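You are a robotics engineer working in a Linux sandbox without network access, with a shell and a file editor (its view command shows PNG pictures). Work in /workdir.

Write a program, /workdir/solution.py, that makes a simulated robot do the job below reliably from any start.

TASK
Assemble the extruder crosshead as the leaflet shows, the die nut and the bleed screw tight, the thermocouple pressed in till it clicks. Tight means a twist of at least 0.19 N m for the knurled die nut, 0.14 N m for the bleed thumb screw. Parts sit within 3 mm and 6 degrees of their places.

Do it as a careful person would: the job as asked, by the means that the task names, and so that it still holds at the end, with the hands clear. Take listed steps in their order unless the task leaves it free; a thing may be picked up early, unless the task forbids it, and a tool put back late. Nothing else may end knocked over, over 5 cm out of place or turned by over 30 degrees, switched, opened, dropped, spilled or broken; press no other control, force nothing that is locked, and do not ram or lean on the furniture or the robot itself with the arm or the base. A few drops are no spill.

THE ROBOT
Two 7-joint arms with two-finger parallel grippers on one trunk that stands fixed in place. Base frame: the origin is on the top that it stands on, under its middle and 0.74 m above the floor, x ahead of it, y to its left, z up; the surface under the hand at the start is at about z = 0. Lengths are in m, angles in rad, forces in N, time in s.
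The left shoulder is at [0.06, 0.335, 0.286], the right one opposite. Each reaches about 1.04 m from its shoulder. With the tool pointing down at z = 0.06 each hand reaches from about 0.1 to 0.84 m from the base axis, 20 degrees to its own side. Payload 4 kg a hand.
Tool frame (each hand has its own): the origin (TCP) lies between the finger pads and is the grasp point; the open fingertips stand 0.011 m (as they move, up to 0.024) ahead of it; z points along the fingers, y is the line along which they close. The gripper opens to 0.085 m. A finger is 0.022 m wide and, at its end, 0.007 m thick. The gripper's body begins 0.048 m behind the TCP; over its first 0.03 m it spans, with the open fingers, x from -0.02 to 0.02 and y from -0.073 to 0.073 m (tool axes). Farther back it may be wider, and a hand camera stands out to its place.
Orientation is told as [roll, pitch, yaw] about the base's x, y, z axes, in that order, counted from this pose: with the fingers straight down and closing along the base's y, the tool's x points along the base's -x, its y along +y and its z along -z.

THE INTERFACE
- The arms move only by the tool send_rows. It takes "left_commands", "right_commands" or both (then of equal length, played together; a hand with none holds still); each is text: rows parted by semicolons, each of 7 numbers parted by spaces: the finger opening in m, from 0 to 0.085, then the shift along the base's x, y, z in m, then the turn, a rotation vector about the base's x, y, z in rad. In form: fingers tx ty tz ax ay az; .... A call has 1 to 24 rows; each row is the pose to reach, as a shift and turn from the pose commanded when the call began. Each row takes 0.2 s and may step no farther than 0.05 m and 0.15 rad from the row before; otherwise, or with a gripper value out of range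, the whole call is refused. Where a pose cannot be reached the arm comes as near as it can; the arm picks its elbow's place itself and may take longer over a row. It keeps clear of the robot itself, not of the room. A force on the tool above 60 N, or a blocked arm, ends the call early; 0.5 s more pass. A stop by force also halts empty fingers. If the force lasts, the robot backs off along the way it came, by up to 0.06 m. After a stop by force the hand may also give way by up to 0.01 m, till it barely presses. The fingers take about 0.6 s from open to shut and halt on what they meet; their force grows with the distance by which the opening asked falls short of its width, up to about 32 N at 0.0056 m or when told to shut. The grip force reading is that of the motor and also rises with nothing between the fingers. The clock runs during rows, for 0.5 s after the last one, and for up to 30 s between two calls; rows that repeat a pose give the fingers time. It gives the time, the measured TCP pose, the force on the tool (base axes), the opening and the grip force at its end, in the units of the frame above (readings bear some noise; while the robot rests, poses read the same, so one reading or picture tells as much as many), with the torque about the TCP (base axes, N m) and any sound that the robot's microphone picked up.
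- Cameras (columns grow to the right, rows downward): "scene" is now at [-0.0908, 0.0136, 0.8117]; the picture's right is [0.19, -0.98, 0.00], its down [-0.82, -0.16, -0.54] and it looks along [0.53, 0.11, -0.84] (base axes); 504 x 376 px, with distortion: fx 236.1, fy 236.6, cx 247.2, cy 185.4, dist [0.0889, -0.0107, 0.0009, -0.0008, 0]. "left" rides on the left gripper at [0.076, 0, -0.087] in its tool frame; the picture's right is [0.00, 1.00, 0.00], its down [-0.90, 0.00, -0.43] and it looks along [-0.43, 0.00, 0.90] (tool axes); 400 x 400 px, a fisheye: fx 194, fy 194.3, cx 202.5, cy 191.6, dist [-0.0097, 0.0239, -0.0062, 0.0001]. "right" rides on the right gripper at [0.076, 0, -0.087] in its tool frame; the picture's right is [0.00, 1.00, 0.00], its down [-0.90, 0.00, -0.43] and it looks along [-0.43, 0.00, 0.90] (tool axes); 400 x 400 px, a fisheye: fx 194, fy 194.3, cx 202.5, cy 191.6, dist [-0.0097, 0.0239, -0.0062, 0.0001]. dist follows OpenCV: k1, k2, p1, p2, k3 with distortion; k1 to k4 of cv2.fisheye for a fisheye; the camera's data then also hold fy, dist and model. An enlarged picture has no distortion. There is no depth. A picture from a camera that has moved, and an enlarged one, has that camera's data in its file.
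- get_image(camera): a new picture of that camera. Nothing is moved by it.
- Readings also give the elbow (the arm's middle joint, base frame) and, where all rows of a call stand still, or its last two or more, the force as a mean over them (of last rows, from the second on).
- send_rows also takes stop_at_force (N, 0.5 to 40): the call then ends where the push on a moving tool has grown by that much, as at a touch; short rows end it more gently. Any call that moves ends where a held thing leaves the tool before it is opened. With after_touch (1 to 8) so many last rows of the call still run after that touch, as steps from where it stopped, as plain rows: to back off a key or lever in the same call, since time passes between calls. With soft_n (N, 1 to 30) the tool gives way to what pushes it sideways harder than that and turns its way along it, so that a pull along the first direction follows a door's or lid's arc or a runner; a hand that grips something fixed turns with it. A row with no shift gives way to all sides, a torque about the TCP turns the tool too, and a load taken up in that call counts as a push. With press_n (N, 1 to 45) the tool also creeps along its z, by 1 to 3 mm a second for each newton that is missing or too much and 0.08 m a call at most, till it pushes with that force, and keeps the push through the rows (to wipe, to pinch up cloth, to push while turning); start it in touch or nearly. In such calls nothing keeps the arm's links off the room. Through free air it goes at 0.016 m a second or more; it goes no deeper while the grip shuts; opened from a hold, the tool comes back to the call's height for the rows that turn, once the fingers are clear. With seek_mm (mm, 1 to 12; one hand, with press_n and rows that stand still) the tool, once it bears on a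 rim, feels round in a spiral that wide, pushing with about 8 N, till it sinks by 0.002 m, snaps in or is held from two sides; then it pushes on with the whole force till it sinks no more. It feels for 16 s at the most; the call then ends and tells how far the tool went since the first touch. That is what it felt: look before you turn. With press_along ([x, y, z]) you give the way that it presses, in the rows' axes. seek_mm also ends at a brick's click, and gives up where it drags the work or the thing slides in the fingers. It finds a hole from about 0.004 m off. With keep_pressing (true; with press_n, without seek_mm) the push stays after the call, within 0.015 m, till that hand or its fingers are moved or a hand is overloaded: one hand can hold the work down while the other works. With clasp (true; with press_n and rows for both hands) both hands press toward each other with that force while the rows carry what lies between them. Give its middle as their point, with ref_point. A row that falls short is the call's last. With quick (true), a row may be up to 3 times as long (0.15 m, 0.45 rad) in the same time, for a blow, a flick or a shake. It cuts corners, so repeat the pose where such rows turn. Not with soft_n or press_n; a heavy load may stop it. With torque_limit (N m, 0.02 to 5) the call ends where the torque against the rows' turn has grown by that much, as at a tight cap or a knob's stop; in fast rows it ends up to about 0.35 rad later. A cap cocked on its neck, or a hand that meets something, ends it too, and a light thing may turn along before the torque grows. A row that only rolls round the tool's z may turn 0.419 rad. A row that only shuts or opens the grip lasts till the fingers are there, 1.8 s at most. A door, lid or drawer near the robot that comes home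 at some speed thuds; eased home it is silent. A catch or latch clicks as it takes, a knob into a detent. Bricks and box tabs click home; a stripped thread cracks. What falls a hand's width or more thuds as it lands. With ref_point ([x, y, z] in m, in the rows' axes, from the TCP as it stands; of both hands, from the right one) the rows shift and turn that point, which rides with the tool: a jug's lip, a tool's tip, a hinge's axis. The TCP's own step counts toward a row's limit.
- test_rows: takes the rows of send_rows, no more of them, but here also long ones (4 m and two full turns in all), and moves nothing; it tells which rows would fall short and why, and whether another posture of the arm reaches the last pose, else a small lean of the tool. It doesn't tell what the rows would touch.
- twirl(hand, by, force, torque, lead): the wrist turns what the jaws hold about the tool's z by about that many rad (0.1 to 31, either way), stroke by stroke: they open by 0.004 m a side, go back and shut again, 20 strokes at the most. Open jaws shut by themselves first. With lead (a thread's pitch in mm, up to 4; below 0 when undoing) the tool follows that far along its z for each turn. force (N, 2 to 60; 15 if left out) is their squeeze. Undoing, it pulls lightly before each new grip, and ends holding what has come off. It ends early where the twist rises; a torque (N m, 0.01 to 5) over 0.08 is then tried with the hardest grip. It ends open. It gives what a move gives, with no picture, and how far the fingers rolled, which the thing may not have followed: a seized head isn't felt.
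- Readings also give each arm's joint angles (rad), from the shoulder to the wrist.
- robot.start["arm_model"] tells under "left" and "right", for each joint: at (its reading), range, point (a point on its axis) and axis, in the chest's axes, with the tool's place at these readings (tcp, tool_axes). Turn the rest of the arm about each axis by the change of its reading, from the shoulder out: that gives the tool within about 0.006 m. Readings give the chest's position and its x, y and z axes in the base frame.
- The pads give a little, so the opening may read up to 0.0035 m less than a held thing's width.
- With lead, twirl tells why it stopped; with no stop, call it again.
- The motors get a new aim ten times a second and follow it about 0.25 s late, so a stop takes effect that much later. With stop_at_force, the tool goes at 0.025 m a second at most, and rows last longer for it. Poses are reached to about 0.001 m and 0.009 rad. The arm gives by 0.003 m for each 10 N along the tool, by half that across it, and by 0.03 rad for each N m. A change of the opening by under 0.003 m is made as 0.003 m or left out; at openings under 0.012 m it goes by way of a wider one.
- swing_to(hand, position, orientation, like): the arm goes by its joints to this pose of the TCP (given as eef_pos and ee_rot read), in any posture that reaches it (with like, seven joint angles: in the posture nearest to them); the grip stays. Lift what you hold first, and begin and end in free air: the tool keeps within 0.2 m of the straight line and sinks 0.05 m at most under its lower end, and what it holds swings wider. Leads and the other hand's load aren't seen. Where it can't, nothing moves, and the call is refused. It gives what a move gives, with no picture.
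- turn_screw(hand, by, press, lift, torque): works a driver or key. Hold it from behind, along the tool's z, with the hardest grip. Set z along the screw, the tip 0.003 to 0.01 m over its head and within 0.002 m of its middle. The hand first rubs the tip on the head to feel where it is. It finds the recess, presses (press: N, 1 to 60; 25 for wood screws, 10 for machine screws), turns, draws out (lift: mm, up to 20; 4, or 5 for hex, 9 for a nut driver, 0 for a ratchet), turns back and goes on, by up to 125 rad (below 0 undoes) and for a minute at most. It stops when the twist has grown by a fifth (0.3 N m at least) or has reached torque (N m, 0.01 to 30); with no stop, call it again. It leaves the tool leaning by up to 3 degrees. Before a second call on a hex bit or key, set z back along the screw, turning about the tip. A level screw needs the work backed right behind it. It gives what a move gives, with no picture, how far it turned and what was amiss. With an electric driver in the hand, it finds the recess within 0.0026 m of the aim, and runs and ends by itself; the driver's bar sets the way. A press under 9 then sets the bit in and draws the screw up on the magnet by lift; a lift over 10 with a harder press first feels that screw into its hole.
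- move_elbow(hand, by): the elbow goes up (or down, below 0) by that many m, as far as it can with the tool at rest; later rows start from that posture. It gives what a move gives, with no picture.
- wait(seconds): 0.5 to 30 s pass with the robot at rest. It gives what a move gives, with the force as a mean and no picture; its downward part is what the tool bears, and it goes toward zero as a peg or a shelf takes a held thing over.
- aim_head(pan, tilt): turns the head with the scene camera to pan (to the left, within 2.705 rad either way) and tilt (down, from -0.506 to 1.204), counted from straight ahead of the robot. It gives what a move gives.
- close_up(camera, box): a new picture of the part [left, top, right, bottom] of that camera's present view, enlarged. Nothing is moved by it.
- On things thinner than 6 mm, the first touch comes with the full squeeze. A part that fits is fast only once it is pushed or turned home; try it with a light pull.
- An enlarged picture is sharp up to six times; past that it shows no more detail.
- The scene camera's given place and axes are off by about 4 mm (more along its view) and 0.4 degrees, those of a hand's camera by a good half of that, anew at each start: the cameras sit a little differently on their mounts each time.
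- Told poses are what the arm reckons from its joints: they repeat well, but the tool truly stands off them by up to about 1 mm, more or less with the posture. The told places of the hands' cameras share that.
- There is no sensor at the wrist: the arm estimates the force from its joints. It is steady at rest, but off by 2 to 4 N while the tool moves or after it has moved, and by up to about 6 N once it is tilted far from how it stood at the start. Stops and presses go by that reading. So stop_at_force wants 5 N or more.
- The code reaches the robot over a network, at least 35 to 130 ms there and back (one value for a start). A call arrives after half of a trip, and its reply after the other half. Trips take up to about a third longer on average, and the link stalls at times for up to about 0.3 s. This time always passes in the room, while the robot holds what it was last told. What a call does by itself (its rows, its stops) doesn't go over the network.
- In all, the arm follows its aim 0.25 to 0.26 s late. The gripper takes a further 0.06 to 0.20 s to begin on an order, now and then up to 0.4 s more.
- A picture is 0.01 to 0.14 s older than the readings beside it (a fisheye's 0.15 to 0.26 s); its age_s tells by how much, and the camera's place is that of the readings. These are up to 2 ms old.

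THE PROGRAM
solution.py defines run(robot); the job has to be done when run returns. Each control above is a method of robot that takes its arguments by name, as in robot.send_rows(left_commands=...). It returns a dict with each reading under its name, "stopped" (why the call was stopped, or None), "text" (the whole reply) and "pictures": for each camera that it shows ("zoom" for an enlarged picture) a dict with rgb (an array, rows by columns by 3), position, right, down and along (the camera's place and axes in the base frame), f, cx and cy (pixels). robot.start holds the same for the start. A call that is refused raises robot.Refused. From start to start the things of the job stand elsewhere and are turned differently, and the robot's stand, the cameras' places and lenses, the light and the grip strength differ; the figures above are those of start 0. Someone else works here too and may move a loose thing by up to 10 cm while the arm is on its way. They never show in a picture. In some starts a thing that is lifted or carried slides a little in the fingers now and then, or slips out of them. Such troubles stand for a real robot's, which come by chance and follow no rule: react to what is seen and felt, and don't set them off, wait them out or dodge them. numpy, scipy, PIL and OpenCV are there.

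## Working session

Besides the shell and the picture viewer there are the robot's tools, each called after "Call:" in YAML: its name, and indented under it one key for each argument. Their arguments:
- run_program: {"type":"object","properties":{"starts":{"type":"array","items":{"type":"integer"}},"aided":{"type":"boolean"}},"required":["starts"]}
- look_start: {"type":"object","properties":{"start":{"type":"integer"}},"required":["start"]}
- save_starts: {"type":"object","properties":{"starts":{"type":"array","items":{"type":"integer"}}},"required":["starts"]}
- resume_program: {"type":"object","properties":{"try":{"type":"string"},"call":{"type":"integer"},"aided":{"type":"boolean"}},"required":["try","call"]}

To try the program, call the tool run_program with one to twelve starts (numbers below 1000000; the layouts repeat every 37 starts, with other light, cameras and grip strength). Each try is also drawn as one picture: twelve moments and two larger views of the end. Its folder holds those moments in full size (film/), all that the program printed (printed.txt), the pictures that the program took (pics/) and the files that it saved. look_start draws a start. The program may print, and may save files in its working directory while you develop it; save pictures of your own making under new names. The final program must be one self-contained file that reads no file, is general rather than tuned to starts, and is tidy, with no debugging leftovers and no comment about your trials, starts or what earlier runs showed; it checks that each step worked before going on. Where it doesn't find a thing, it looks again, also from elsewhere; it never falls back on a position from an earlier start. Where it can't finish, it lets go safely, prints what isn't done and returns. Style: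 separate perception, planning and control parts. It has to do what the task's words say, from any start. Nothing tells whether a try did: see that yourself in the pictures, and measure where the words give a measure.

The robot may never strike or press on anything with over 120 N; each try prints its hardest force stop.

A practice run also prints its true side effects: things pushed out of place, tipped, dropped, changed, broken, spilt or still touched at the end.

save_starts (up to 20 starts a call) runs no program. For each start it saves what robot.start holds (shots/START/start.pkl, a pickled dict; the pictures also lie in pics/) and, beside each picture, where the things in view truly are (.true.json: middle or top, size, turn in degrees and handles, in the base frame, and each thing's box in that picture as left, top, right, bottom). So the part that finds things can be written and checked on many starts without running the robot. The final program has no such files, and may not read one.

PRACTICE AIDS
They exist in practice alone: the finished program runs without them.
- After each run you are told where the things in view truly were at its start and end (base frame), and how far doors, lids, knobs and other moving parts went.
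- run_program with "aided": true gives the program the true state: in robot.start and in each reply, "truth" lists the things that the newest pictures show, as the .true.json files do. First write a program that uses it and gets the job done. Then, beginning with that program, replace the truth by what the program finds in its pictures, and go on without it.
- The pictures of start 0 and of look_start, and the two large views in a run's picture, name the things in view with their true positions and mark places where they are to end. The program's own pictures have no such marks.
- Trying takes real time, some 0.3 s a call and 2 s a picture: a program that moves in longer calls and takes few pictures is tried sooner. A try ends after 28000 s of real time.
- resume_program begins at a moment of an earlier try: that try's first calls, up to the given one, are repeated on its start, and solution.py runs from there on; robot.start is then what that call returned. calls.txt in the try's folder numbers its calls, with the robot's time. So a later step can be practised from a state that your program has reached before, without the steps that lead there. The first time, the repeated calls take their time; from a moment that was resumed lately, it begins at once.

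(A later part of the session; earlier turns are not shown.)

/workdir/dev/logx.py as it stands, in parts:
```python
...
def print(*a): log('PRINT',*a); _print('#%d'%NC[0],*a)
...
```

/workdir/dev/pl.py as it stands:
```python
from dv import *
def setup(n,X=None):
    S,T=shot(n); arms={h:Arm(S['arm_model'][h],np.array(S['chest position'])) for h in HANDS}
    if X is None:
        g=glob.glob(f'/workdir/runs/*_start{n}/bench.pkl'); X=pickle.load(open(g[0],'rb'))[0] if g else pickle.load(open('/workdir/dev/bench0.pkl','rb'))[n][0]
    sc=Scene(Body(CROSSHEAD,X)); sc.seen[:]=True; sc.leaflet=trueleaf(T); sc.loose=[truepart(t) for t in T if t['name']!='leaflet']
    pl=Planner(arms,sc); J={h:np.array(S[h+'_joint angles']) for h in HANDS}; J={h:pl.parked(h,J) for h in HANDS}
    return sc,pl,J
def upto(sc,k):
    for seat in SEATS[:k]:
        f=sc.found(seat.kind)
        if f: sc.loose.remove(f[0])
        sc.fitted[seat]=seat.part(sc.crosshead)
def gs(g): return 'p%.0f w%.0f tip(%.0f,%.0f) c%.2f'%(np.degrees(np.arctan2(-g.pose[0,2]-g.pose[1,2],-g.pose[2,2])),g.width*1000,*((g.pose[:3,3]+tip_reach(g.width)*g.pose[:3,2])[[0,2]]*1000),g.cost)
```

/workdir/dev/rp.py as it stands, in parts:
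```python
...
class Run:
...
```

```bash
cd /workdir; grep -n "=====\|PRINT" runs/015_start86/log.txt; awk '/===== die cup/{f=1} f' runs/015_start86/log.txt | grep -v "so far" | head -70 | cut -c1-210
```

```text
68:===== cartridge heater #49 cpu 23s mem 149MB
102:===== cartridge heater #69 cpu 32s mem 166MB
112:PRINT Fitting the cartridge heater: the cartridge heater lies otherwise than it seemed from afar.
146:PRINT Fitting the cartridge heater: the cartridge heater does not go in.
192:===== cartridge heater #123 cpu 54s mem 180MB
227:===== cartridge heater #143 cpu 65s mem 187MB
243:PRINT Fitting the cartridge heater: the fingers shut to 0.0 mm on the cartridge heater.
292:PRINT Fitting the cartridge heater: the cartridge heater lies otherwise than it seemed from afar.
349:===== screen slide #218 cpu 131s mem 193MB
405:===== thermocouple #251 cpu 138s mem 193MB
407:PRINT Fitting the thermocouple: the right arm has no clear way.
409:PRINT Fitting the thermocouple: the right arm has no clear way.
463:===== bleed screw #287 cpu 158s mem 194MB
805:===== flow cartridge #479 cpu 170s mem 194MB
880:===== guide tip #523 cpu 195s mem 203MB
916:===== die cup #545 cpu 199s mem 203MB
972:PRINT Fitting the die cup: it does not sit in its place.
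1204:PRINT Fitting the die cup: it is nowhere to be seen.
1406:PRINT Fitting the die cup: it is nowhere to be seen.
1615:PRINT Fitting the die cup: it is nowhere to be seen.
1619:PRINT Stopped: the die cup could not be fitted. Not done: die cup, extrusion die, thrust ring, die nut.
===== die cup #545 cpu 199s mem 203MB
    leg 4.4s cup[  20 -448   17] t0 q2.21 right pitch 30 w38 lvl 20 lean 30 cost 3.7 to seat
  #546 1221.3 swing_to l  [500.9 172.2 416.7] w24.5 F [ 0.5 -0.2 -0.2] q [ 0.   -0.   -0.   -0.    0.01  0.   -0.01]
  #547 1224.7 swing_to l  [309.8 538.4 610.6] w24.5 F [ 1.8  0.9 -2. ] q [ 0.02 -0.    0.01  0.    0.   -0.   -0.  ]
  #548 1230.5 swing_to r  [  18.6 -455.3  139.5] w37.7 F [-0.1 -0.4 -0.5] q [ 0.    0.02  0.02  0.   -0.01 -0.01  0.02]
  #549 1232.0 send_rows r  [  18.6 -455.4  139.5] w50.7 F [ 0.  -0.4 -0.5] q [ 0.31 -0.92  1.63  2.34  0.6   1.33 -1.03]
  #550 close_up {'camera': 'right', 'box': [67, 0, 334, 267]}
    update 0.9s - [] + []
    measure 0.2s cup[  16 -443   17] t0 q2.21 [-4.6  5.2  0. ]/[-0. -0.  0.] sup 0.64
  #551 1234.7 send_rows r  [  13.5 -451.1  139.4] w50.7 F [ 0.8 -1.  -1.2] q [ 0.28 -0.93  1.62  2.35  0.61  1.34 -1.01]
  #552 1236.3 send_rows r  [  14.2 -449.6   85.4] w50.7 F [ 0.9 -0.3  0.3] q [ 0.38 -1.02  1.8   2.41  0.78  1.21 -1.1 ]
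  #553 close_up {'camera': 'right', 'box': [144, 107, 258, 221]}
    measure 0.5s cup[  15 -444   16] t0 q2.21 [-0.2 -1.  -0.8]/[0.  0.1 0.1] sup 0.90
  #554 1239.5 send_rows r {'stop_at_force': 10} [  13.6 -451.    38.7] w50.3 F [ 0.5 -0.3 -0.8] q [ 0.44 -1.12  1.96  2.43  0.95  1.13 -1.17]
  #555 1240.7 send_rows r  [  13.5 -451.2   38.9] w37.7 F [ 0.4 -0.9 -1.1] q [ 0.44 -1.12  1.96  2.43  0.95  1.13 -1.17]
  #556 1242.9 send_rows r  [  13.2 -450.9  139.1] w37.7 F [ 0.3 -2.5 -3.4] q [ 0.28 -0.91  1.64  2.35  0.6   1.33 -1.  ]
  #557 close_up {'camera': 'right', 'box': [100, 104, 302, 306]}
    measure_held 0.2s [-0.7  1.7 -0.1]/[-0.  0.  0.] sup 0.84
  #558 1246.8 swing_to r  [ 216.6 -427.7  258.8] w37.7 F [ 0.9  0.3 -3.5] q [ 0.01 -0.    0.01 -0.    0.    0.   -0.  ]
  #559 1250.4 swing_to r  [ 152.  -151.4  185.1] w37.7 F [ 2.6  1.2 -1.2] q [-0.01 -0.   -0.02  0.    0.   -0.   -0.01]
  #560 1251.8 send_rows r  [ 153.  -152.3  185.8] w37.7 F [ 2.2  1.3 -1.4] q [ 1.06  0.34 -0.02  2.05 -0.    1.28 -0.02]
  #561 close_up {'camera': 'right', 'box': [103, 105, 304, 306]}
    measure_held 0.2s [-0.1 -0.4  0.3]/[-0.1  0.   0. ] sup 0.79
    measure_crosshead 0.1s [0.4 0.1 0.3]/[ 0. -0.  0.]
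  #562 1254.2 send_rows r {'stop_at_force': 8} [ 152.9 -152.3  162.4] w37.7 F [ 2.2  0.1 -1.3] q [ 1.05  0.39 -0.02  2.08 -0.01  1.2  -0.01]
  #563 close_up {'camera': 'right', 'box': [102, 105, 303, 306]}
    measure_held 0.2s [-0.2  0.1 -0. ]/[-0.1  0.   0. ] sup 0.82
    measure_crosshead 0.1s [0.2 0.2 0.3]/[ 0.  -0.   0.1]
  #564 1257.3 send_rows r {'stop_at_force': 8} [ 153.8 -152.4  127. ] w36.7 F [ 2.8 -1.3 -2.7] q [ 1.06  0.47 -0.02  2.12  0.    1.08 -0.03]
      | stopped in row 3 (right hand): the force on the tool changed by as much as was asked; the commanded pose now lies on the row's line, as far along as the tool got
    lower 0.7s die cup [ 0.7 -0.6  5.4]
  #565 1258.4 send_rows r {'stop_at_force': 14} [ 153.9 -151.7  126.3] w36.7 F [ 2.5 -0.8 -2.6] q [ 1.05  0.47 -0.02  2.11  0.    1.08 -0.02]
      | stopped in row 1 (right hand): the force on the tool changed by as much as was asked; the commanded pose now lies on the row's line, as far along as the tool got
  #566 1264.9 send_rows r {'press_n': 10, 'seek_mm': 4, 'press_along': [0, 0, -1]} [ 155.5 -152.5  123.4] w36.7 F [0.7 1.2 0. ] q [ 1.02  0.48 -0.04  2.11 -0.    1.08  0.01]
      | the right tool went since the first touch: [0.0016, -0.0008, -0.0009]
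      | stopped in row 3 (right hand): it sank and bears again, or is held from two sides; the commanded pose is now the measured one
  #567 1266.3 send_rows r  [ 155.6 -152.5  123.4] w46.2 F [ 1.5  1.2 -0.5] q [ 1.02  0.48 -0.04  2.11 -0.    1.08  0.01]
  #568 1268.4 send_rows r  [ 155.7 -152.3  185.3] w46.2 F [ 2.2  0.1 -1.2] q [ 1.01  0.35 -0.04  2.04 -0.    1.28  0.01]
  #569 close_up {'camera': 'right', 'box': [111, 68, 291, 248]}
    measure_crosshead 0.1s [0.4 0.2 0.7]/[ 0.  -0.   0.2]
    measure_seated 0.1s die cup [0.1 0.1 0.3]/[-0.4  0.3  0. ] sup 0.37
  #570 1270.1 swing_to r  [ 166.2 -130.7  197. ] w46.2 F [ 1.  -0.6  0. ] q [ 0.01 -0.    0.01  0.   -0.    0.    0.  ]
  #571 1271.6 send_rows r  [ 167.7 -130.1  197.1] w85.3 F [0.6 0.  0. ] q [ 1.08  0.16  0.01  2.12 -0.01  1.11 -0.01]
  #572 close_up {'camera': 'right', 'box': [127, 119, 274, 265]}
    measure_crosshead 0.1s [-0.   0.2  0.8]/[ 0.  -0.   0.1]
    measure_seated 0.2s die cup [ 0.1  0.2 -1. ]/[-0.1  0.2  0. ] sup 0.32
  #573 1280.5 swing_to r  [ 138.8 -139.3  200.4] w85.3 F [ 2.6 -0.2 -0.3] q [ 0.04 -0.    0.05 -0.   -0.01  0.    0.01]
  #574 1282.0 send_rows r  [ 138.8 -139.7  200. ] w85.3 F [ 2.2 -0.7 -0.1] q [ 1.53  0.13  0.05  2.19  0.22  1.13 -2.64]
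  #575 close_up {'camera': 'right', 'box': [127, 118, 275, 265]}
    measure_crosshead 0.1s [ 1.6  0.1 -0. ]/[-0. -0.  0.]
    measure_seated 0.2s die cup [ 0.1  0.1 25.6]/[-0.2  0.   0. ] sup 0.38
  #576 1287.4 swing_to r  [ 171.8 -151.7  200.3] w85.3 F [ 0.8 -0.2 -0.8] q [-0.01  0.01  0.01 -0.   -0.01  0.01  0.01]
  #577 1288.8 send_rows r  [ 172.  -151.   200.2] w85.3 F [ 1.4  0.4 -1.4] q [ 1.91  0.55  1.6   2.17 -0.51  1.42 -2.81]
  #578 close_up {'camera': 'right', 'box': [127, 117, 274, 264]}
    measure_crosshead 0.1s [-1.2 -0.6 -0.1]/[-0.  0. -0.]
    measure_seated 0.1s die cup [ 0.1 -0.   0.1]/[ 0.1  0.3 -0. ] sup 0.24
PRINT Fitting the die cup: it does not sit in its place.
  #579 close_up {'camera': 'right', 'box': [127, 117, 274, 264]}
    measure_crosshead 0.1s [-1.2 -0.9 -0. ]/[-0.  0. -0.]
    measure_seated 0.1s die cup [-0.1 -0.3 24.8]/[ 0.6 -0.1 -0. ] sup 0.33
  #580 1291.8 swing_to r  [ 154.  -137.   200.3] w85.3 F [3.2 0.7 0.4] q [-0.02 -0.01 -0.03  0.    0.01 -0.   -0.02]
  #581 1293.2 send_rows r  [ 154.5 -136.1  200. ] w85.3 F [2.9 0.8 0.5] q [ 2.04  0.3   1.03  2.11 -0.12  1.21 -2.66]
  #582 close_up {'camera': 'right', 'box': [128, 117, 275, 264]}
    measure_crosshead 0.1s [ 0.5 -0.6 -0.3]/[-0. -0.  0.]
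    measure_seated 0.2s die cup [-0.1 -0.  22.7]/[ 0.  -0.1  0. ] sup 0.39
  #583 1298.1 swing_to r  [ 159.6 -159.2  203. ] w85.3 F [ 0.8  0.3 -0.5] q [-0.1   0.04 -0.06 -0.   -0.05 -0.01  0.07]
  #584 1299.5 send_rows r  [ 159.6 -159.3  202. ] w85.3 F [ 0.5  0.4 -0.8] q [ 2.16 -0.26  0.91  2.37  0.27  0.95 -1.43]
  #585 close_up {'camera': 'right', 'box': [127, 118, 275, 265]}
    measure_crosshead 0.1s [ 0.7 -0.1  0.2]/[-0.   0.   0.1]
    measure_seated 0.2s die cup [-0.3 -0.1  2.4]/[-0. -1.  0.] sup 0.55
```

```bash
cd /workdir; grep -n "=====\|PRINT" runs/015_start31/log.txt | cut -c1-150; awk '/===== thrust ring/{f=1} f' runs/015_start31/log.txt | grep -v "so far" | head -45 | cut -c1-210
```

```text
51:===== cartridge heater #40 cpu 39s mem 169MB
84:===== cartridge heater #59 cpu 45s mem 169MB
119:===== cartridge heater #80 cpu 52s mem 169MB
153:===== cartridge heater #100 cpu 54s mem 169MB
188:===== screen slide #121 cpu 59s mem 182MB
223:===== thermocouple #142 cpu 67s mem 182MB
244:PRINT Fitting the thermocouple: the right arm was stopped on its way: stopped (right hand): the held thing left the tool; the commanded pose is no
283:PRINT Fitting the thermocouple: the part has slipped out of the fingers.
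324:PRINT Fitting the thermocouple: the right arm was stopped on its way: stopped (right hand): the held thing left the tool; the commanded pose is no
394:===== bleed screw #245 cpu 132s mem 218MB
403:PRINT Fitting the bleed screw: the bleed screw lies otherwise than it seemed from afar.
589:===== flow cartridge #359 cpu 155s mem 218MB
607:PRINT Fitting the flow cartridge: the left arm was stopped on its way: stopped (left hand): the held thing left the tool; the commanded pose is no
670:===== guide tip #411 cpu 187s mem 224MB
726:===== die cup #447 cpu 204s mem 224MB
759:===== extrusion die #466 cpu 216s mem 224MB
792:===== thrust ring #485 cpu 222s mem 224MB
812:PRINT Fitting the thrust ring: the left arm was stopped on its way: stopped (left hand): the held thing left the tool; the commanded pose is now t
981:PRINT Fitting the thrust ring: it is nowhere to be seen.
1108:PRINT Fitting the thrust ring: it is nowhere to be seen.
1245:PRINT Fitting the thrust ring: it is nowhere to be seen.
1250:PRINT Stopped: the thrust ring could not be fitted. Not done: thrust ring, die nut.
===== thrust ring #485 cpu 222s mem 224MB
    leg 0.9s ring[131 -11   4] t0 q1.56 left pitch 0 w36 lvl 4 lean 0 cost 3.1 to seat
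  #486 1108.9 swing_to r  [ 528.9 -183.8  626.4] w23.7 F [ 0.6 -0.6  1.8] q [ 0.04 -0.    0.04  0.   -0.01  0.    0.  ]
  #487 1111.7 swing_to l  [463.4 219.3 344.2] w38.7 F [ 0.1 -0.3 -0.9] q [-0.05  0.   -0.06 -0.    0.01  0.   -0.01]
  #488 1114.2 swing_to l  [130.8 -10.8 126.7] w38.7 F [ 0.9 -1.4 -0.1] q [-0.    0.   -0.01  0.    0.    0.   -0.01]
  #489 1115.6 send_rows l  [132.3 -12.  126.5] w48.6 F [-0.5  0.6 -0.2] q [ 0.74  0.52 -0.85  2.07  0.55  0.79  1.74]
  #490 close_up {'camera': 'left', 'box': [69, 39, 333, 303]}
    update 1.6s - [] + []
    measure 0.1s ring[128  -9   4] t0 q1.56 [-3.2  2.2 -0.1]/[0. 0. 0.] sup 0.99
  #491 1118.9 send_rows l  [127.9  -8.9 127.2] w48.6 F [ 0.  -0.1  0.1] q [ 0.74  0.51 -0.86  2.08  0.55  0.79  1.73]
  #492 1120.5 send_rows l  [128.   -8.8  71.9] w48.6 F [ 0.5 -1.2  0.4] q [ 0.85  0.62 -0.72  2.14  0.7   0.64  1.61]
  #493 close_up {'camera': 'left', 'box': [156, 150, 244, 237]}
    measure 0.3s ring[128  -9   5] t0 q1.56 [0.1 0.2 1. ]/[-0.  -0.1 -0.2] sup 0.98
  #494 1123.3 send_rows l {'stop_at_force': 10} [128.1  -8.6  27.5] w48.3 F [ 1.1 -0.8  0.7] q [ 0.95  0.7  -0.58  2.18  0.84  0.5   1.48]
  #495 1124.5 send_rows l  [128.2  -8.4  27.6] w34.9 F [ 0.7 -1.1  0.8] q [ 0.95  0.7  -0.58  2.18  0.84  0.5   1.47]
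  #496 1126.7 send_rows l  [128.1  -9.  126.5] w34.9 F [-0.6 -0.4 -3. ] q [ 0.73  0.51 -0.87  2.08  0.56  0.79  1.72]
  #497 close_up {'camera': 'left', 'box': [107, 128, 293, 314]}
    measure_held 0.2s [-0.4  0.1 -0.6]/[-0. -0. -0.] sup 0.99
  #498 1130.4 swing_to l  [540.6  50.3 184.4] w0.0 F [-0.3  0.2 -0.5] q [-0.01  0.   -0.02  0.    0.02 -0.   -0.01]
      | stopped (left hand): the held thing left the tool; the commanded pose is now the measured one
PRINT Fitting the thrust ring: the left arm was stopped on its way: stopped (left hand): the held thing left the tool; the commanded pose is now the measured one.
  #499 close_up {'camera': 'left', 'box': [109, 108, 293, 292]}
    measure_crosshead 0.1s [1.1 0.2 0.8]/[-0.  0.  0.]
    measure_seated 0.1s thrust ring [ 0.1 -0.1 -0.8]/[-0.  0.  0.] sup 0.47
  #500 1132.1 swing_to l  [533.1  44.2 224.1] w0.0 F [ 0.7 -0.6 -2.4] q [ 0.01 -0.    0.01  0.   -0.   -0.    0.  ]
      | heard: thud, thud
  #501 1133.5 send_rows l  [532.6  45.2 223.4] w84.8 F [ 0.4 -0.5 -1.3] q [ 0.28  0.7  -0.5   1.21  0.31  1.32  1.69]
  #502 close_up {'camera': 'left', 'box': [126, 118, 274, 265]}
    measure_crosshead 0.1s [ 1.1 -0.   1.6]/[-0.1  0.1  0. ]
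    measure_seated 0.1s thrust ring [-0.   0.1 -0.9]/[-0.  0.  0.] sup 0.48
  #503 1139.1 swing_to l  [546.8  43.9 223.7] w84.8 F [-0.2 -0.6 -1.2] q [-0.01  0.   -0.02 -0.    0.02  0.01 -0.01]
  #504 1140.5 send_rows l  [548.   45.2 224.1] w84.8 F [ 0.  -0.6 -1. ] q [ 0.51  0.66 -0.02  1.18  0.01  1.29  0.16]
  #505 close_up {'camera': 'left', 'box': [128, 118, 275, 264]}
    measure_crosshead 0.1s [ 0.2 -1.1  1.2]/[-0.1 -0.  -0. ]
    measure_seated 0.1s thrust ring [-0.1  0.3 -2.2]/[-0.1 -0.  -0. ] sup 0.49
  #506 1146.7 swing_to l  [544.1  58.7 223.9] w84.8 F [-0.1 -0.5 -1.3] q [ 0.02 -0.01  0.04  0.01 -0.02 -0.01  0.02]
  #507 1148.1 send_rows l  [545.8  59.  224.1] w84.8 F [ 0.1  0.1 -0.6] q [ 0.53  0.65  0.04  1.2  -0.01  1.29 -1.54]
  #508 close_up {'camera': 'left', 'box': [127, 118, 274, 265]}
    measure_crosshead 0.1s [ 1.  -1.5 -0.1]/[-0. -0.  0.]
    measure_seated 0.1s thrust ring [-0.3  0.1 -1.3]/[-0.  -0.1 -0. ] sup 0.43
  #509 1149.6 swing_to l  [566.5  95.4 204. ] w84.8 F [-1.3 -1.7 -0.5] q [ 0.02  0.    0.04 -0.   -0.03  0.01  0.02]
  #510 1151.0 send_rows l  [566.4  95.3 204. ] w84.8 F [ 0.  -1.2 -0.4] q [ 0.46  0.66  0.04  1.24 -0.01  1.23 -1.47]
  #511 close_up {'camera': 'left', 'box': [84, 75, 318, 309]}
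    update 4.4s - [] + []
  #512 1159.2 swing_to l  [309.2 538.3 609.9] w84.8 F [-0.1  0.1 -2.8] q [ 0.01 -0.    0.    0.    0.   -0.   -0.  ]
```

```bash
cd /workdir/dev; export OMP_NUM_THREADS=1 OPENBLAS_NUM_THREADS=1; cat rp.py | head -60; python3 rp.py 015_start86 563 569 572 575 578 585
```

```text
"""recorded runs: Run(dir).view(n) etc."""
from pl import *
class Run:
    def __init__(s,name):
        s.d=rundir(name); f=open(s.d+'/replies.pkl','rb'); s.R=[]
        while 1:
            try: s.R.append(pickle.load(f))
            except EOFError: break
        s.calls=[r for r in s.R if isinstance(r[2],dict)]
        files=sorted((f for f in glob.glob(s.d+'/pics/*.png') if not os.path.basename(f).startswith('000')),key=lambda f:int(os.path.basename(f).split('_')[0])); s.files={}
        for i,(n,k,r) in enumerate(s.calls):
            if i and r.get('pictures'):
                for c in r['pictures']: s.files[i,c]=files.pop(0)
        S=s.calls[0][2]; s.arms={h:Arm(S['arm_model'][h],np.array(S['chest position'])) for h in HANDS}
    def reply(s,i):
        r=dict(s.calls[i][2]); r['pictures']={c:{**p,'rgb':np.ascontiguousarray(cv2.imread(s.files[i,c] if i else f'{s.d}/pics/000_{c}.png')[...,::-1])} for c,p in (r.get('pictures') or {}).items()}; return r
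    def rig(s,i):
        class R: start=s.reply(0)
        g=Rig(R)
        for n,k,r in s.calls[1:i+1]: g.readings.update(r)
        return g
    def state(s,i):
        fs=[(int(f.split('_')[-1][:-4]),f) for f in glob.glob(s.d+'/state_*.pkl')]; st=pickle.load(open(max(f for f in fs if f[0]<=i)[1],'rb'))
        mk=lambda k,P,g=np.inf,q=0,f=0.:Part(KINDS[k].shape,P,KINDS[k],f,g,q)
        sc=Scene(Body(CROSSHEAD,st['X'])); sc.leaflet=st['L'] is not None and Body(LEAFLET,st['L']) or None; sc.seen=st['seen']
        sc.loose=[mk(*p) for p in st['loose']]; sc.fitted={SEATS[k]:mk(KINDS.index(SEATS[k].kind),P) for k,P in st['fitted']}; sc.mounts=st['mounts']; sc.hold=st['hold']
        return sc,Planner(s.arms,sc),s.rig(i).joints
    def view(s,i):
        k=s.calls[i][1]; g=s.rig(i)
        try: m=s.state(i)[0].mounts[k['camera']]
        except ValueError: m=np.eye(4)
        return View(list(s.reply(i)['pictures'].values())[0],m,g.bodies())
    def truth(s,i): return [truepart(t) for t in s.calls[i][2].get('truth',[]) if t['name']!='leaflet']
def sheet(ims,cols=4,size=330,out='/workdir/pics/m.png'):
    ims=[cv2.resize(i,(size,size*i.shape[0]//i.shape[1]),interpolation=cv2.INTER_AREA) for i in ims]; h=max(i.shape[0] for i in ims)
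    ims=[np.pad(i,((0,h-i.shape[0]),(0,0),(0,0))) for i in ims]; ims+=[0*ims[0]]*(-len(ims)%cols)
    cv2.imwrite(out,np.vstack([np.hstack(ims[i:i+cols]) for i in range(0,len(ims),cols)]))
def label(im,t): im=np.ascontiguousarray(im); cv2.putText(im,str(t),(4,18),0,.6,(0,255,255),2); return im
def show(p): return '%s%s t%d q%.2f'%(p.kind.name.split()[-1][:4],(p.middle*1000).round().astype(int),np.degrees(np.arccos(np.clip(p.axis[2],-1,1))),p.quality)
if __name__=='__main__':
    r=Run(sys.argv[1]); sheet([label(r.view(int(i)).rgb[...,::-1],i) for i in sys.argv[2:]],min(4,len(sys.argv)-2))
```

View /workdir/pics/m.png

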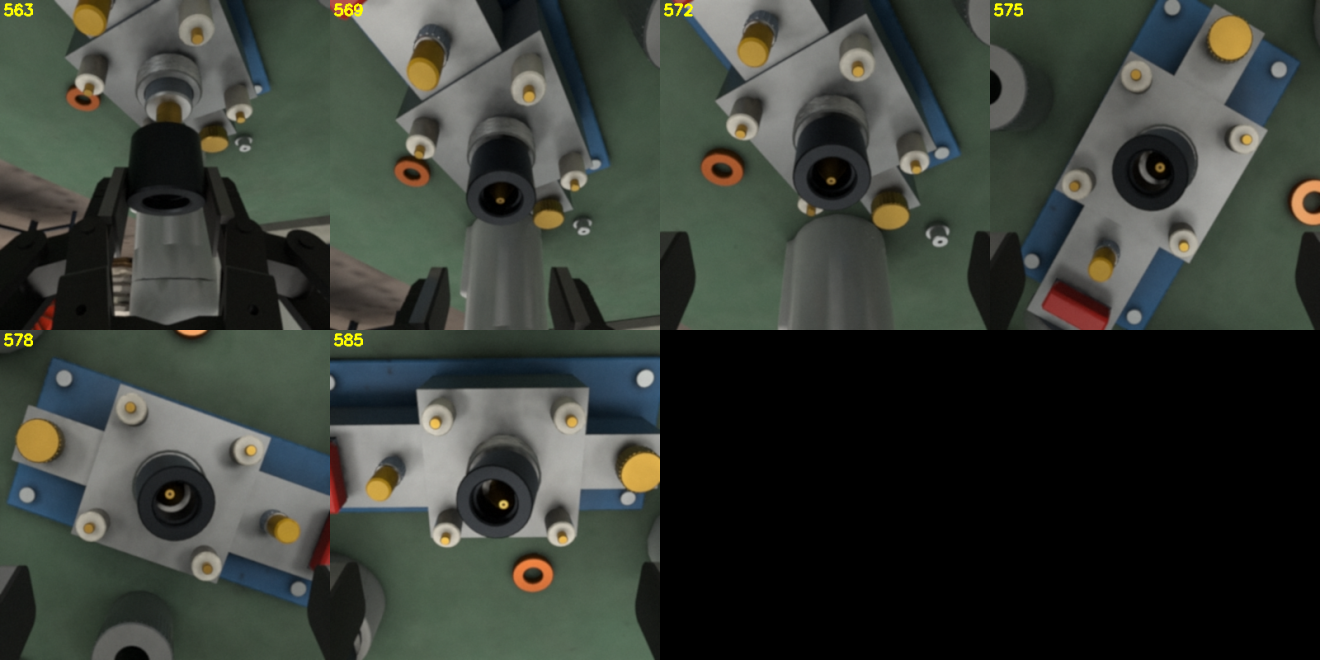

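```bash
cd /workdir/dev; export OMP_NUM_THREADS=1 OPENBLAS_NUM_THREADS=1; python3 - <<'E'
from rp import *
r=Run('015_start86')
for i in (553,557,561,563,564,565,566,567,569,572,585):
    for t in r.calls[i][2].get('truth',[]):
        if t['name'] in('die cup','guide tip'): print(i,{k:v for k,v in t.items() if k not in('box','size','boxes')})
    c=r.calls[i][2]; print('   ',c.get('right_ee_rot'),c.get('right_moment'),c.get('right_grip_force'))
E
cd ..; grep -h "lower .* die cup" -B3 runs/01[45]*/log.txt | grep "lower\|send_rows" | cut -c1-150; sed -n '/^SEATS/,/^$/p;/^class Seat/,/^$/p' src/p1b_models.py; grep -n "CUP" -A3 src/p1b_models.py | head -30
```

```text
553 {'name': 'guide tip', 'centre': [0.15, -0.16, 0.095], 'yaw': 68.0, 'tilt': 0, 'foot_top_z': [0.075, 0.115]}
553 {'name': 'die cup', 'centre': [0.018, -0.448, 0.017], 'yaw': 79.0, 'tilt': 0, 'foot_top_z': [0.0, 0.034]}
    None None None
557 {'name': 'guide tip', 'centre': [0.15, -0.16, 0.095], 'yaw': 68.0, 'tilt': 0, 'foot_top_z': [0.075, 0.115]}
557 {'name': 'die cup', 'centre': [0.016, -0.447, 0.117], 'yaw': 80.0, 'tilt': 0, 'foot_top_z': [0.1, 0.134]}
    None None None
561 {'name': 'guide tip', 'centre': [0.15, -0.16, 0.095], 'yaw': 68.0, 'tilt': 0, 'foot_top_z': [0.075, 0.115]}
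561 {'name': 'die cup', 'centre': [0.151, -0.155, 0.162], 'yaw': -115.0, 'tilt': 0, 'foot_top_z': [0.145, 0.179]}
    None None None
563 {'name': 'guide tip', 'centre': [0.15, -0.16, 0.095], 'yaw': 68.0, 'tilt': 0, 'foot_top_z': [0.075, 0.115]}
563 {'name': 'die cup', 'centre': [0.151, -0.155, 0.139], 'yaw': -115.0, 'tilt': 1, 'foot_top_z': [0.122, 0.156]}
    None None None
564 {'name': 'guide tip', 'centre': [0.15, -0.16, 0.095], 'yaw': 70.0, 'tilt': 2, 'foot_top_z': [0.074, 0.116]}
564 {'name': 'die cup', 'centre': [0.151, -0.157, 0.105], 'yaw': -106.0, 'tilt': 13, 'foot_top_z': [0.083, 0.127]}
    [0.009, -0.524, -2.093] [0.03, 0.32, -0.21] 23.5
565 {'name': 'guide tip', 'centre': [0.15, -0.16, 0.095], 'yaw': 72.0, 'tilt': 0, 'foot_top_z': [0.075, 0.115]}
565 {'name': 'die cup', 'centre': [0.151, -0.157, 0.106], 'yaw': -105.0, 'tilt': 13, 'foot_top_z': [0.084, 0.128]}
    [0.002, -0.527, -2.092] [-0.09, 0.17, -0.2] 23.6
566 {'name': 'guide tip', 'centre': [0.151, -0.16, 0.095], 'yaw': 75.0, 'tilt': 2, 'foot_top_z': [0.074, 0.116]}
566 {'name': 'die cup', 'centre': [0.152, -0.157, 0.104], 'yaw': -104.0, 'tilt': 12, 'foot_top_z': [0.082, 0.125]}
    [-0.026, -0.529, -2.072] [-0.19, 0.26, -0.12] 23.3
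567 {'name': 'guide tip', 'centre': [0.15, -0.16, 0.095], 'yaw': 75.0, 'tilt': 1, 'foot_top_z': [0.074, 0.115]}
567 {'name': 'die cup', 'centre': [0.152, -0.158, 0.103], 'yaw': -105.0, 'tilt': 12, 'foot_top_z': [0.082, 0.125]}
    [-0.028, -0.529, -2.071] [-0.21, 0.22, -0.09] 0.1
569 {'name': 'guide tip', 'centre': [0.15, -0.16, 0.095], 'yaw': 75.0, 'tilt': 1, 'foot_top_z': [0.074, 0.115]}
569 {'name': 'die cup', 'centre': [0.152, -0.158, 0.103], 'yaw': -105.0, 'tilt': 12, 'foot_top_z': [0.082, 0.125]}
    None None None
572 {'name': 'guide tip', 'centre': [0.15, -0.16, 0.095], 'yaw': 75.0, 'tilt': 1, 'foot_top_z': [0.074, 0.115]}
572 {'name': 'die cup', 'centre': [0.152, -0.158, 0.103], 'yaw': -105.0, 'tilt': 12, 'foot_top_z': [0.082, 0.125]}
    None None None
585 {'name': 'guide tip', 'centre': [0.15, -0.16, 0.095], 'yaw': 75.0, 'tilt': 1, 'foot_top_z': [0.074, 0.115]}
585 {'name': 'die cup', 'centre': [0.152, -0.158, 0.103], 'yaw': -105.0, 'tilt': 12, 'foot_top_z': [0.082, 0.125]}
    None None None
  #437 986.2 send_rows r {'stop_at_force': 8} [249.1 240.6 116.7] w36.7 F [ 0.4  2.1 -1.6] q [ 1.26  0.86  0.02  1.16 -0.02  1.13 -1.5 ]
    lower 0.5s die cup [ 0.   0.4 -0.4]
  #427 957.2 send_rows l {'stop_at_force': 8} [346.8 206.4 116.9] w36.7 F [ 1.8 -0.5  0.5] q [ 0.38  0.32 -0.02  2.21 -0.    0.6   1.7 ]
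    lower 0.5s die cup [-0.2  0.3 -1.6]
  #360 815.9 send_rows r {'stop_at_force': 8} [200.7 190.6 117.2] w37.2 F [-1.3  1.4 -2.2] q [ 1.3   0.72 -0.    1.44  0.    0.98 -1.04]
    lower 0.6s die cup [-0.5  0.2 -0.5]
  #362 771.5 send_rows r {'stop_at_force': 8} [539.9  49.5 115.7] w37.6 F [-1.2  0.1  5.8] q [ 0.67  0.88  0.    1.12  0.    1.14 -0.93]
    lower 0.7s die cup [-0.2 -0.2 -1.3]
  #406 866.8 send_rows r {'stop_at_force': 8} [540.   51.6 116.3] w37.5 F [-1.8 -2.5  5.8] q [ 0.66  0.88 -0.02  1.1   0.02  1.15  0.89]
    lower 0.7s die cup [ 0.1 -0.  -0.7]
  #334 739.6 send_rows l {'stop_at_force': 8} [251.  -59.  116.5] w37.8 F [ 0.4  2.1 -0.4] q [ 1.12  0.53  0.01  1.83 -0.01  0.78 -2.14]
    lower 0.7s die cup [ 0.2 -0.4 -0.5]
  #317 731.1 send_rows l {'stop_at_force': 8} [249.8 -61.9 116.7] w37.5 F [-3.  -3.8 -1.5] q [ 1.13  0.53  0.01  1.82 -0.01  0.79 -2.42]
    lower 0.6s die cup [ 0.3 -0.2 -1.5]
  #577 1303.6 send_rows l {'stop_at_force': 8} [ 250.7 -160.5  116.5] w38.1 F [-0.8 -0.9  0.2] q [ 1.19  0.7  -0.01  1.5   0.    0.95 -0.94]
    lower 0.7s die cup [-0.6 -0.  -0.5]
  #463 1072.4 send_rows r {'stop_at_force': 8} [541.   49.5 117.2] w36.8 F [-0.2 -2.  -0.9] q [ 0.68  0.88  0.03  1.11 -0.03  1.15 -2.22]
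    lower 0.8s die cup [ 0.4  0.3 -0.2]
  #364 794.8 send_rows r {'stop_at_force': 8} [347.1 204.9 116.2] w37.7 F [ 0.3  0.4 -2.1] q [ 0.9   0.91 -0.39  1.12  0.33  1.17 -1.27]
    lower 0.8s die cup [-0.3  0.1 -0.9]
  #387 879.0 send_rows r {'stop_at_force': 8} [202.5 -58.1 120.3] w37.1 F [-1.4  0.2 -1.3] q [ 1.    0.46 -0.04  2.   -0.05  0.94 -0.21]
    lower 0.6s die cup [-0.1 -0.6 -0.6]
  #350 793.1 send_rows l {'stop_at_force': 8} [199.5  39.3 115.5] w38.0 F [-1.3  1.1  3.6] q [ 1.1   0.34 -0.02  2.18  0.    0.62  0.19]
    lower 0.7s die cup [-0.3 -0.  -1.5]
  #354 811.1 send_rows r {'stop_at_force': 8} [ 206.2 -206.3  120.3] w37.5 F [ 0.2 -0.2  0.8] q [ 0.61  0.47 -0.01  2.16 -0.05  1.04 -0.06]
    lower 0.5s die cup [-0.7  0.1 -0.5]
  #406 885.6 send_rows l {'stop_at_force': 8} [ 246.9 -156.3  120.4] w36.7 F [-0.1  1.6  0.1] q [ 1.22  0.55 -0.01  1.81  0.07  0.52 -0.23]
    lower 0.7s die cup [ 0.7 -0.2  0.4]
  #564 1257.3 send_rows r {'stop_at_force': 8} [ 153.8 -152.4  127. ] w36.7 F [ 2.8 -1.3 -2.7] q [ 1.06  0.47 -0.02  2.12  0.    1.08 -0.03]
    lower 0.7s die cup [ 0.7 -0.6  5.4]
  #460 1030.1 send_rows l {'stop_at_force': 8} [249.  -59.4 116.3] w37.6 F [ 0.9  2.3 -3.5] q [ 1.53  0.58  0.61  1.84 -0.43  0.86 -0.45]
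    lower 0.7s die cup [-0.3  0.  -0.3]
  #425 936.4 send_rows l {'stop_at_force': 8} [ 250.5 -159.6  115.8] w38.1 F [ 2.4 -2.6 -2.3] q [ 1.2   0.7   0.01  1.5  -0.    0.95 -1.98]
    lower 0.8s die cup [-0.6 -0.4 -0.8]
class Seat:
    """Where a part belongs on the crosshead (mm)."""
    kind: Kind
    place: tuple        # of the part's underside, when it is home
    mouth: float        # how far above that it first meets its hole's rim
    clear: float        # how far above that it is clear of all that it goes over
    thread: float = 0   # how far above that it rests on its thread
    lead: float = 0     # of that thread
    twist: float = 0    # N m to which it is screwed tight
    push: float = 0     # N with which it is pressed till it clicks

SEATS = (*(Seat(HEATER, (x, y, 26), 40, 40) for x, y in HEATER_HOLES),
         Seat(SLIDE, (-104, 0, 22), 40, 40),
         Seat(THERMOCOUPLE, (-68, 0, 44), 18, 18, push=20),
         Seat(SCREW, (82, 0, 43), 13, 13, thread=8, lead=1.35, twist=0.22),
         Seat(CARTRIDGE, (0, 0, 26), 56, 56),
         Seat(TIP, (0, 0, 74.5), 19.5, 19.5),
         Seat(CUP, (0, 0, 82), 12, 34),
         Seat(DIE, (0, 0, 110), 6, 6),
         Seat(RING, (0, 0, 116), 12, 12),
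         Seat(NUT, (0, 0, 69), 13, 59, thread=8, lead=2, twist=0.3))
112:CUP = Kind("die cup", Shape(Lathed([
113-    "black", (10, 12), (15.3, 12), (15.3, 1), (16.3, 0), (19, 0), (19, 33.2), (18.2, 34), (12, 34), (11.3, 33.2),
114-    (11.3, 28), (10, 28), (10, 12)])),
115-    1, (0, 90, 180), ((38.1, 0, 34),), weight=2)
--
126:KINDS = (HEATER, SLIDE, THERMOCOUPLE, SCREW, CARTRIDGE, TIP, CUP, DIE, RING, NUT)
127-
128-
129-@dataclass(eq=False)
--
174:         Seat(CUP, (0, 0, 82), 12, 34),
175-         Seat(DIE, (0, 0, 110), 6, 6),
176-         Seat(RING, (0, 0, 116), 12, 12),
177-         Seat(NUT, (0, 0, 69), 13, 59, thread=8, lead=2, twist=0.3))
```

```bash
cd /workdir; grep -H "^CAL" runs/01[345]*/log.txt | sed 's/array//g; s/runs\///; s/\/log.txt//; s/was \[[^]]*\]//' | cut -c1-220; sed -n 1,75p src/p4_scene.py
```

```text
013_start12:CAL [ 0.1499 -0.1603] -90.08  {'left': (3, ([-0.3, -0. , -1.7]), ([0.  , 0.04, 0.06])), 'right': (3, ([ 1.2, -0.7, -4.3]), ([ 0.13, -0.05,  0.06]))} 0.922232601588043
013_start13:CAL [0.5405 0.0503] -179.92  {'left': (3, ([-0.1,  1.2, -4. ]), ([ 0.06, -0.1 ,  0.11])), 'right': (3, ([-1.9, -0.4, -0.6]), ([-0.07,  0.16, -0.11]))} 0.7473863360077803
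013_start14:CAL [ 0.2509 -0.0604] -89.89  {'left': (3, ([-1.6,  2.7,  1.3]), ([0.09, 0.02, 0.03])), 'right': (3, ([-1.9, -0. ,  3.6]), ([0.12, 0.02, 0.01]))} 0.8578398758039477
013_start18:CAL [ 0.2495 -0.0105] -90.09  {'left': (3, ([-0.3,  1.5, -4.5]), ([0.09, 0.05, 0.02])), 'right': (3, ([-0.5, -0.5, -5.5]), ([ 0.13, -0.02, -0.01]))} 0.8384976525821596
013_start21:CAL [0.5392 0.0501] 179.96  {'left': (3, ([ 0.3,  0.9, -0.6]), ([ 0.2 ,  0.02, -0.17])), 'right': (3, ([-1.7, -1.3, -0.3]), ([0.08, 0.06, 0.2 ]))} 0.7950628784350257
013_start29:CAL [ 0.25   -0.0593] -90.1  {'left': (3, ([0.3, 0.3, 0.3]), ([-0.15, -0.06, -0.01])), 'right': (3, ([ 0.7, -0. ,  0. ]), ([-0.01, -0.06, -0.02]))} 0.8768149882903982
013_start3:CAL [0.2006 0.1903] -90.2  {'left': (3, ([-1.2,  0.5, -3. ]), ([0.03, 0.07, 0.1 ])), 'right': (3, ([-1. ,  0.6, -1.7]), ([-0.01,  0.06,  0.02]))} 0.8683591913493183
013_start4:CAL [0.5393 0.0502] -179.96  {'left': (3, ([-1.4,  1.5, -3.4]), ([0.15, 0.02, 0.02])), 'right': (3, ([ 0.9, -0.9,  4. ]), ([ 0.16, -0.02, -0.06]))} 0.8493439550140581
014_start15:CAL [0.2496 0.2401] -89.9  {'left': (3, ([ 0.2, -0.8,  0.6]), ([ 0.07, -0.  , -0.02])), 'right': (3, ([1.7, 2. , 3.9]), ([-0.03,  0.19, -0.04]))} 0.8744414655942806
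014_start28:CAL [ 0.2005 -0.0603] -89.74  {'left': (3, ([ 1.4,  0.5, -5.4]), ([ 0.11, -0.  , -0.08])), 'right': (3, ([ 1.1,  3.4, -2.7]), ([-0.05,  0.03,  0.02]))} 0.8805460750853242
014_start33:CAL [0.3455 0.2057] -135.02  {'left': (3, ([ 3.3, -0.7,  0.3]), ([ 0.36, -0.01, -0.03])), 'right': (3, ([-0.6,  0.3,  1.6]), ([ 0.11,  0.18, -0.06]))} 0.7527506746937929
014_start35:CAL [0.2005 0.0403] -90.05  {'left': (3, ([ 0.6,  2.4, -8.1]), ([ 0.1 , -0.02,  0.09])), 'right': (3, ([0.7, 2.3, 1.2]), ([ 0.01,  0.04, -0.12]))} 0.8080275229357798
014_start36:CAL [ 0.2002 -0.2097] -90.51  {'left': (3, ([-1.5,  0.6,  3.2]), ([-0.12,  0.19, -0.25])), 'right': (3, ([ 0.7,  1.7, -3.7]), ([0.06, 0.07, 0.3 ]))} 0.6987060998151571
014_start40:CAL [0.1999 0.1907] -90.09  {'left': (3, ([ 1. , -1.2, -0.3]), ([ 0.12,  0.2 , -0.02])), 'right': (3, ([ 1. , -1.2, -1. ]), ([0.04, 0.07, 0.06]))} 0.850503663003663
014_start49:CAL [ 0.1498 -0.1598] -89.83  {'left': (3, ([ 1. , -1. , -0.7]), ([-0.07,  0.15, -0.1 ])), 'right': (3, ([-0.8,  1.1, -1.6]), ([ 0.03, -0.08,  0.07]))} 0.8610177628420548
014_start50:CAL [0.5405 0.0505] 179.95  {'left': (3, ([-0.4,  0.8,  6.2]), ([0.2 , 0.23, 0.01])), 'right': (3, ([ 3.5,  1.3, -3.2]), ([-0.04,  0.16, -0.08]))} 0.7982167996245894
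014_start51:CAL [ 0.2498 -0.0597] -90.05  {'left': (3, ([ 0.4, -0.9, -0.8]), ([-0.07,  0.03, -0.02])), 'right': (3, ([ 0.3,  3.6, -2. ]), ([0.21, 0.05, 0.05]))} 0.8238267148014441
014_start58:CAL [0.5398 0.0509] 179.93  {'left': (3, ([ 1.8,  0.4, -3.5]), ([0.17, 0.13, 0.09])), 'right': (3, ([ 0.5, -0.9, -5. ]), ([-0.08,  0.15, -0.05]))} 0.9265700483091788
015_start10:CAL [ 0.2507 -0.0595] -89.99  {'left': (3, ([ 1.5, -0.8, -3.7]), ([0.  , 0.01, 0.09])), 'right': (3, ([ 0.4,  0.6, -1.3]), ([ 0.15, -0.11, -0.09]))} 0.9024559777571826
015_start11:CAL [ 0.2495 -0.0613] -89.86  {'left': (3, ([-0.7,  0. ,  1.8]), ([ 0.03, -0.15, -0.01])), 'right': (3, ([-0.6,  1.1,  2. ]), ([ 0.03,  0.07, -0.07]))} 0.8222222222222222
015_start16:CAL [ 0.2503 -0.1604] -90.02  {'left': (3, ([0.3, 0.5, 3.2]), ([-0.13, -0.07, -0.04])), 'right': (3, ([ 0.8, -0.5, -2.1]), ([-0.13,  0.1 ,  0.08]))} 0.8800533096401599
015_start31:CAL [0.5402 0.0504] -179.86  {'left': (3, ([1.5, 0.1, 1.9]), ([-0.19,  0.09,  0.06])), 'right': (3, ([-0.1,  1.8, -0.9]), ([-0.09,  0.09, -0.11]))} 0.8079231692677071
015_start34:CAL [0.3468 0.2052] -135.03  {'left': (3, ([ 2.5,  2. , -3.7]), ([0.23, 0.2 , 0.1 ])), 'right': (3, ([-0.6,  0.8,  0.4]), ([-0.13, -0.01, -0.04]))} 0.8970556161395856
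015_start65:CAL [ 0.2003 -0.0605] -89.92  {'left': (3, ([-2.2,  1.3,  1.5]), ([ 0.09, -0.29, -0.16])), 'right': (3, ([ 2.5,  1.3, -1.6]), ([ 0.17, -0.17, -0.07]))} 0.8775163715740966
015_start72:CAL [0.2001 0.0402] -90.04  {'left': (3, ([ 0.4,  4. , -1. ]), ([ 0.13, -0.06,  0.29])), 'right': (3, ([-0.7, -1.1,  0.9]), ([-0.06,  0.13, -0.21]))} 0.799197682193002
015_start73:CAL [ 0.1998 -0.2104] -90.16  {'left': (3, ([-0.5, -2.6, -4.1]), ([0.2 , 0.03, 0.18])), 'right': (3, ([-0.5, -0. ,  4.6]), ([-0.11,  0.12, -0.14]))} 0.9246591171712503
015_start8:CAL [ 0.2491 -0.1584] -90.23  {'left': (3, ([ 0.5, -1.4,  1.2]), ([-0.08, -0.01,  0.02])), 'right': (3, ([-0.1,  1. , -2.2]), ([-0.02, -0.14, -0.04]))} 0.7490742757569157
015_start86:CAL [ 0.1502 -0.1593] -89.65  {'left': (3, ([-0.2,  3. , -3.2]), ([ 0.07, -0.02, -0.21])), 'right': (3, ([0.6, 0.4, 2.2]), ([0.07, 0.25, 0.27]))} 0.8264771877337322
015_start88:CAL [ 0.2499 -0.0602] -90.05  {'left': (3, ([-1.2,  1.4, -0.1]), ([ 0.07, -0.08, -0.03])), 'right': (3, ([ 0.7,  0.2, -5.4]), ([ 0.1 , -0.09,  0.05]))} 0.9131139944392956
015_start9:CAL [ 0.2502 -0.16  ] -89.84  {'left': (3, ([ 2.7,  0.5, -1.6]), ([-0.02, -0.2 ,  0.09])), 'right': (3, ([0.6, 0. , 1.8]), ([-0.02, -0.02, -0.3 ]))} 0.8501123595505617


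# ======================================================================================
# Perception: the scene as it is known
# ======================================================================================

GRAZING = 0.42  # the sine of the flattest sight line along which parts are told apart


def plainly_shows(view, points):
    """Whether points lie well inside a picture, and are seen steeply enough from above."""
    return view.shows(view.project(points), 12) & (unit(points - view.eye)[..., 2] < -GRAZING)


def calibrate(crosshead, views):
    """The crosshead's pose and the mounts of the hands' cameras, from lists of views of it by hand."""
    settled = [settle(view, crosshead, [], 4, 2.5 * MM, 0.03).body.pose for taken in views.values() for view in taken]
    axes = Rotation.from_matrix(np.array(settled)[:, :3, :3]).mean().as_matrix()
    pose = frame(np.median(settled, axis=0)[:3, 3], axes)

    def unpack(x):
        mounts = {hand: nudged(np.eye(4), twist) for hand, twist in zip(views, x[3:].reshape(-1, 6))}
        return crosshead.moved(nudged(pose, np.r_[x[:2], 0, 0, 0, x[2]])), mounts

    def arrange(x):
        body, mounts = unpack(x)
        return [(view, view.told @ mounts[hand], body) for hand in views for view in views[hand]]

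    spread = [5 * MM, 5 * MM, 0.03] + ([2 * MM] * 3 + [0.004] * 3) * len(views)
    x, support = fit_edges(arrange, spread, reaches=(5, 4, 3, 2, 1, 0.5))
    return (*unpack(x), support)


def head_mount(view, bodies):
    """The mount of the head's camera, from one view of the crosshead and the rack."""
    shift = settle(view, bodies[0], [], 0, 2 * MM, 0.03).body.middle - bodies[0].middle
    x, _ = fit_edges(lambda x: [(view, nudged(view.told, x), body) for body in bodies], [4 * MM] * 3 + [0.007] * 3,
                     reaches=(4, 3, 2, 1), start=np.r_[-shift @ view.told[:3, :3], 0, 0, 0])
    return nudged(np.eye(4), x)


class Scene:
    """The bench with all that has been found on it, and the cells of it that were seen."""

    def __init__(self, crosshead):
        self.crosshead, self.leaflet, self.loose, self.fitted = crosshead, None, [], {}
        self.mistaken = []  # the parts that were not there when a hand came for them
        self.cells = ground(np.arange(-0.61, 0.62, 0.02), np.arange(-0.32, 0.47, 0.02), 0).reshape(-1, 3)
        self.seen, self.levels = np.zeros(len(self.cells), bool), LOW_LEVELS

    @property
    def rack(self):
        return Body(RACK, self.crosshead.pose @ RACK_PLACE)

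    @property
    def wall(self):
        return Body(WALL, self.crosshead.pose)

    def fixed(self):
        return [self.crosshead, self.rack, *self.fitted.values()]

    def things(self, without=None):
        return [body for body in (*self.fixed(), *self.loose) if body is not without]

    def bulky(self):
        return [self.wall, self.leaflet or Body(LEAFLET_ZONE, self.crosshead.pose)]

    def screens(self, without=None):
        return [*self.things(without), *self.bulky()]

    def places(self):
        return placed(self.crosshead.pose, self.cells)

    def remoteness(self):
        """How far each cell is from the crosshead, counted in half widths of the bench's working area."""
```

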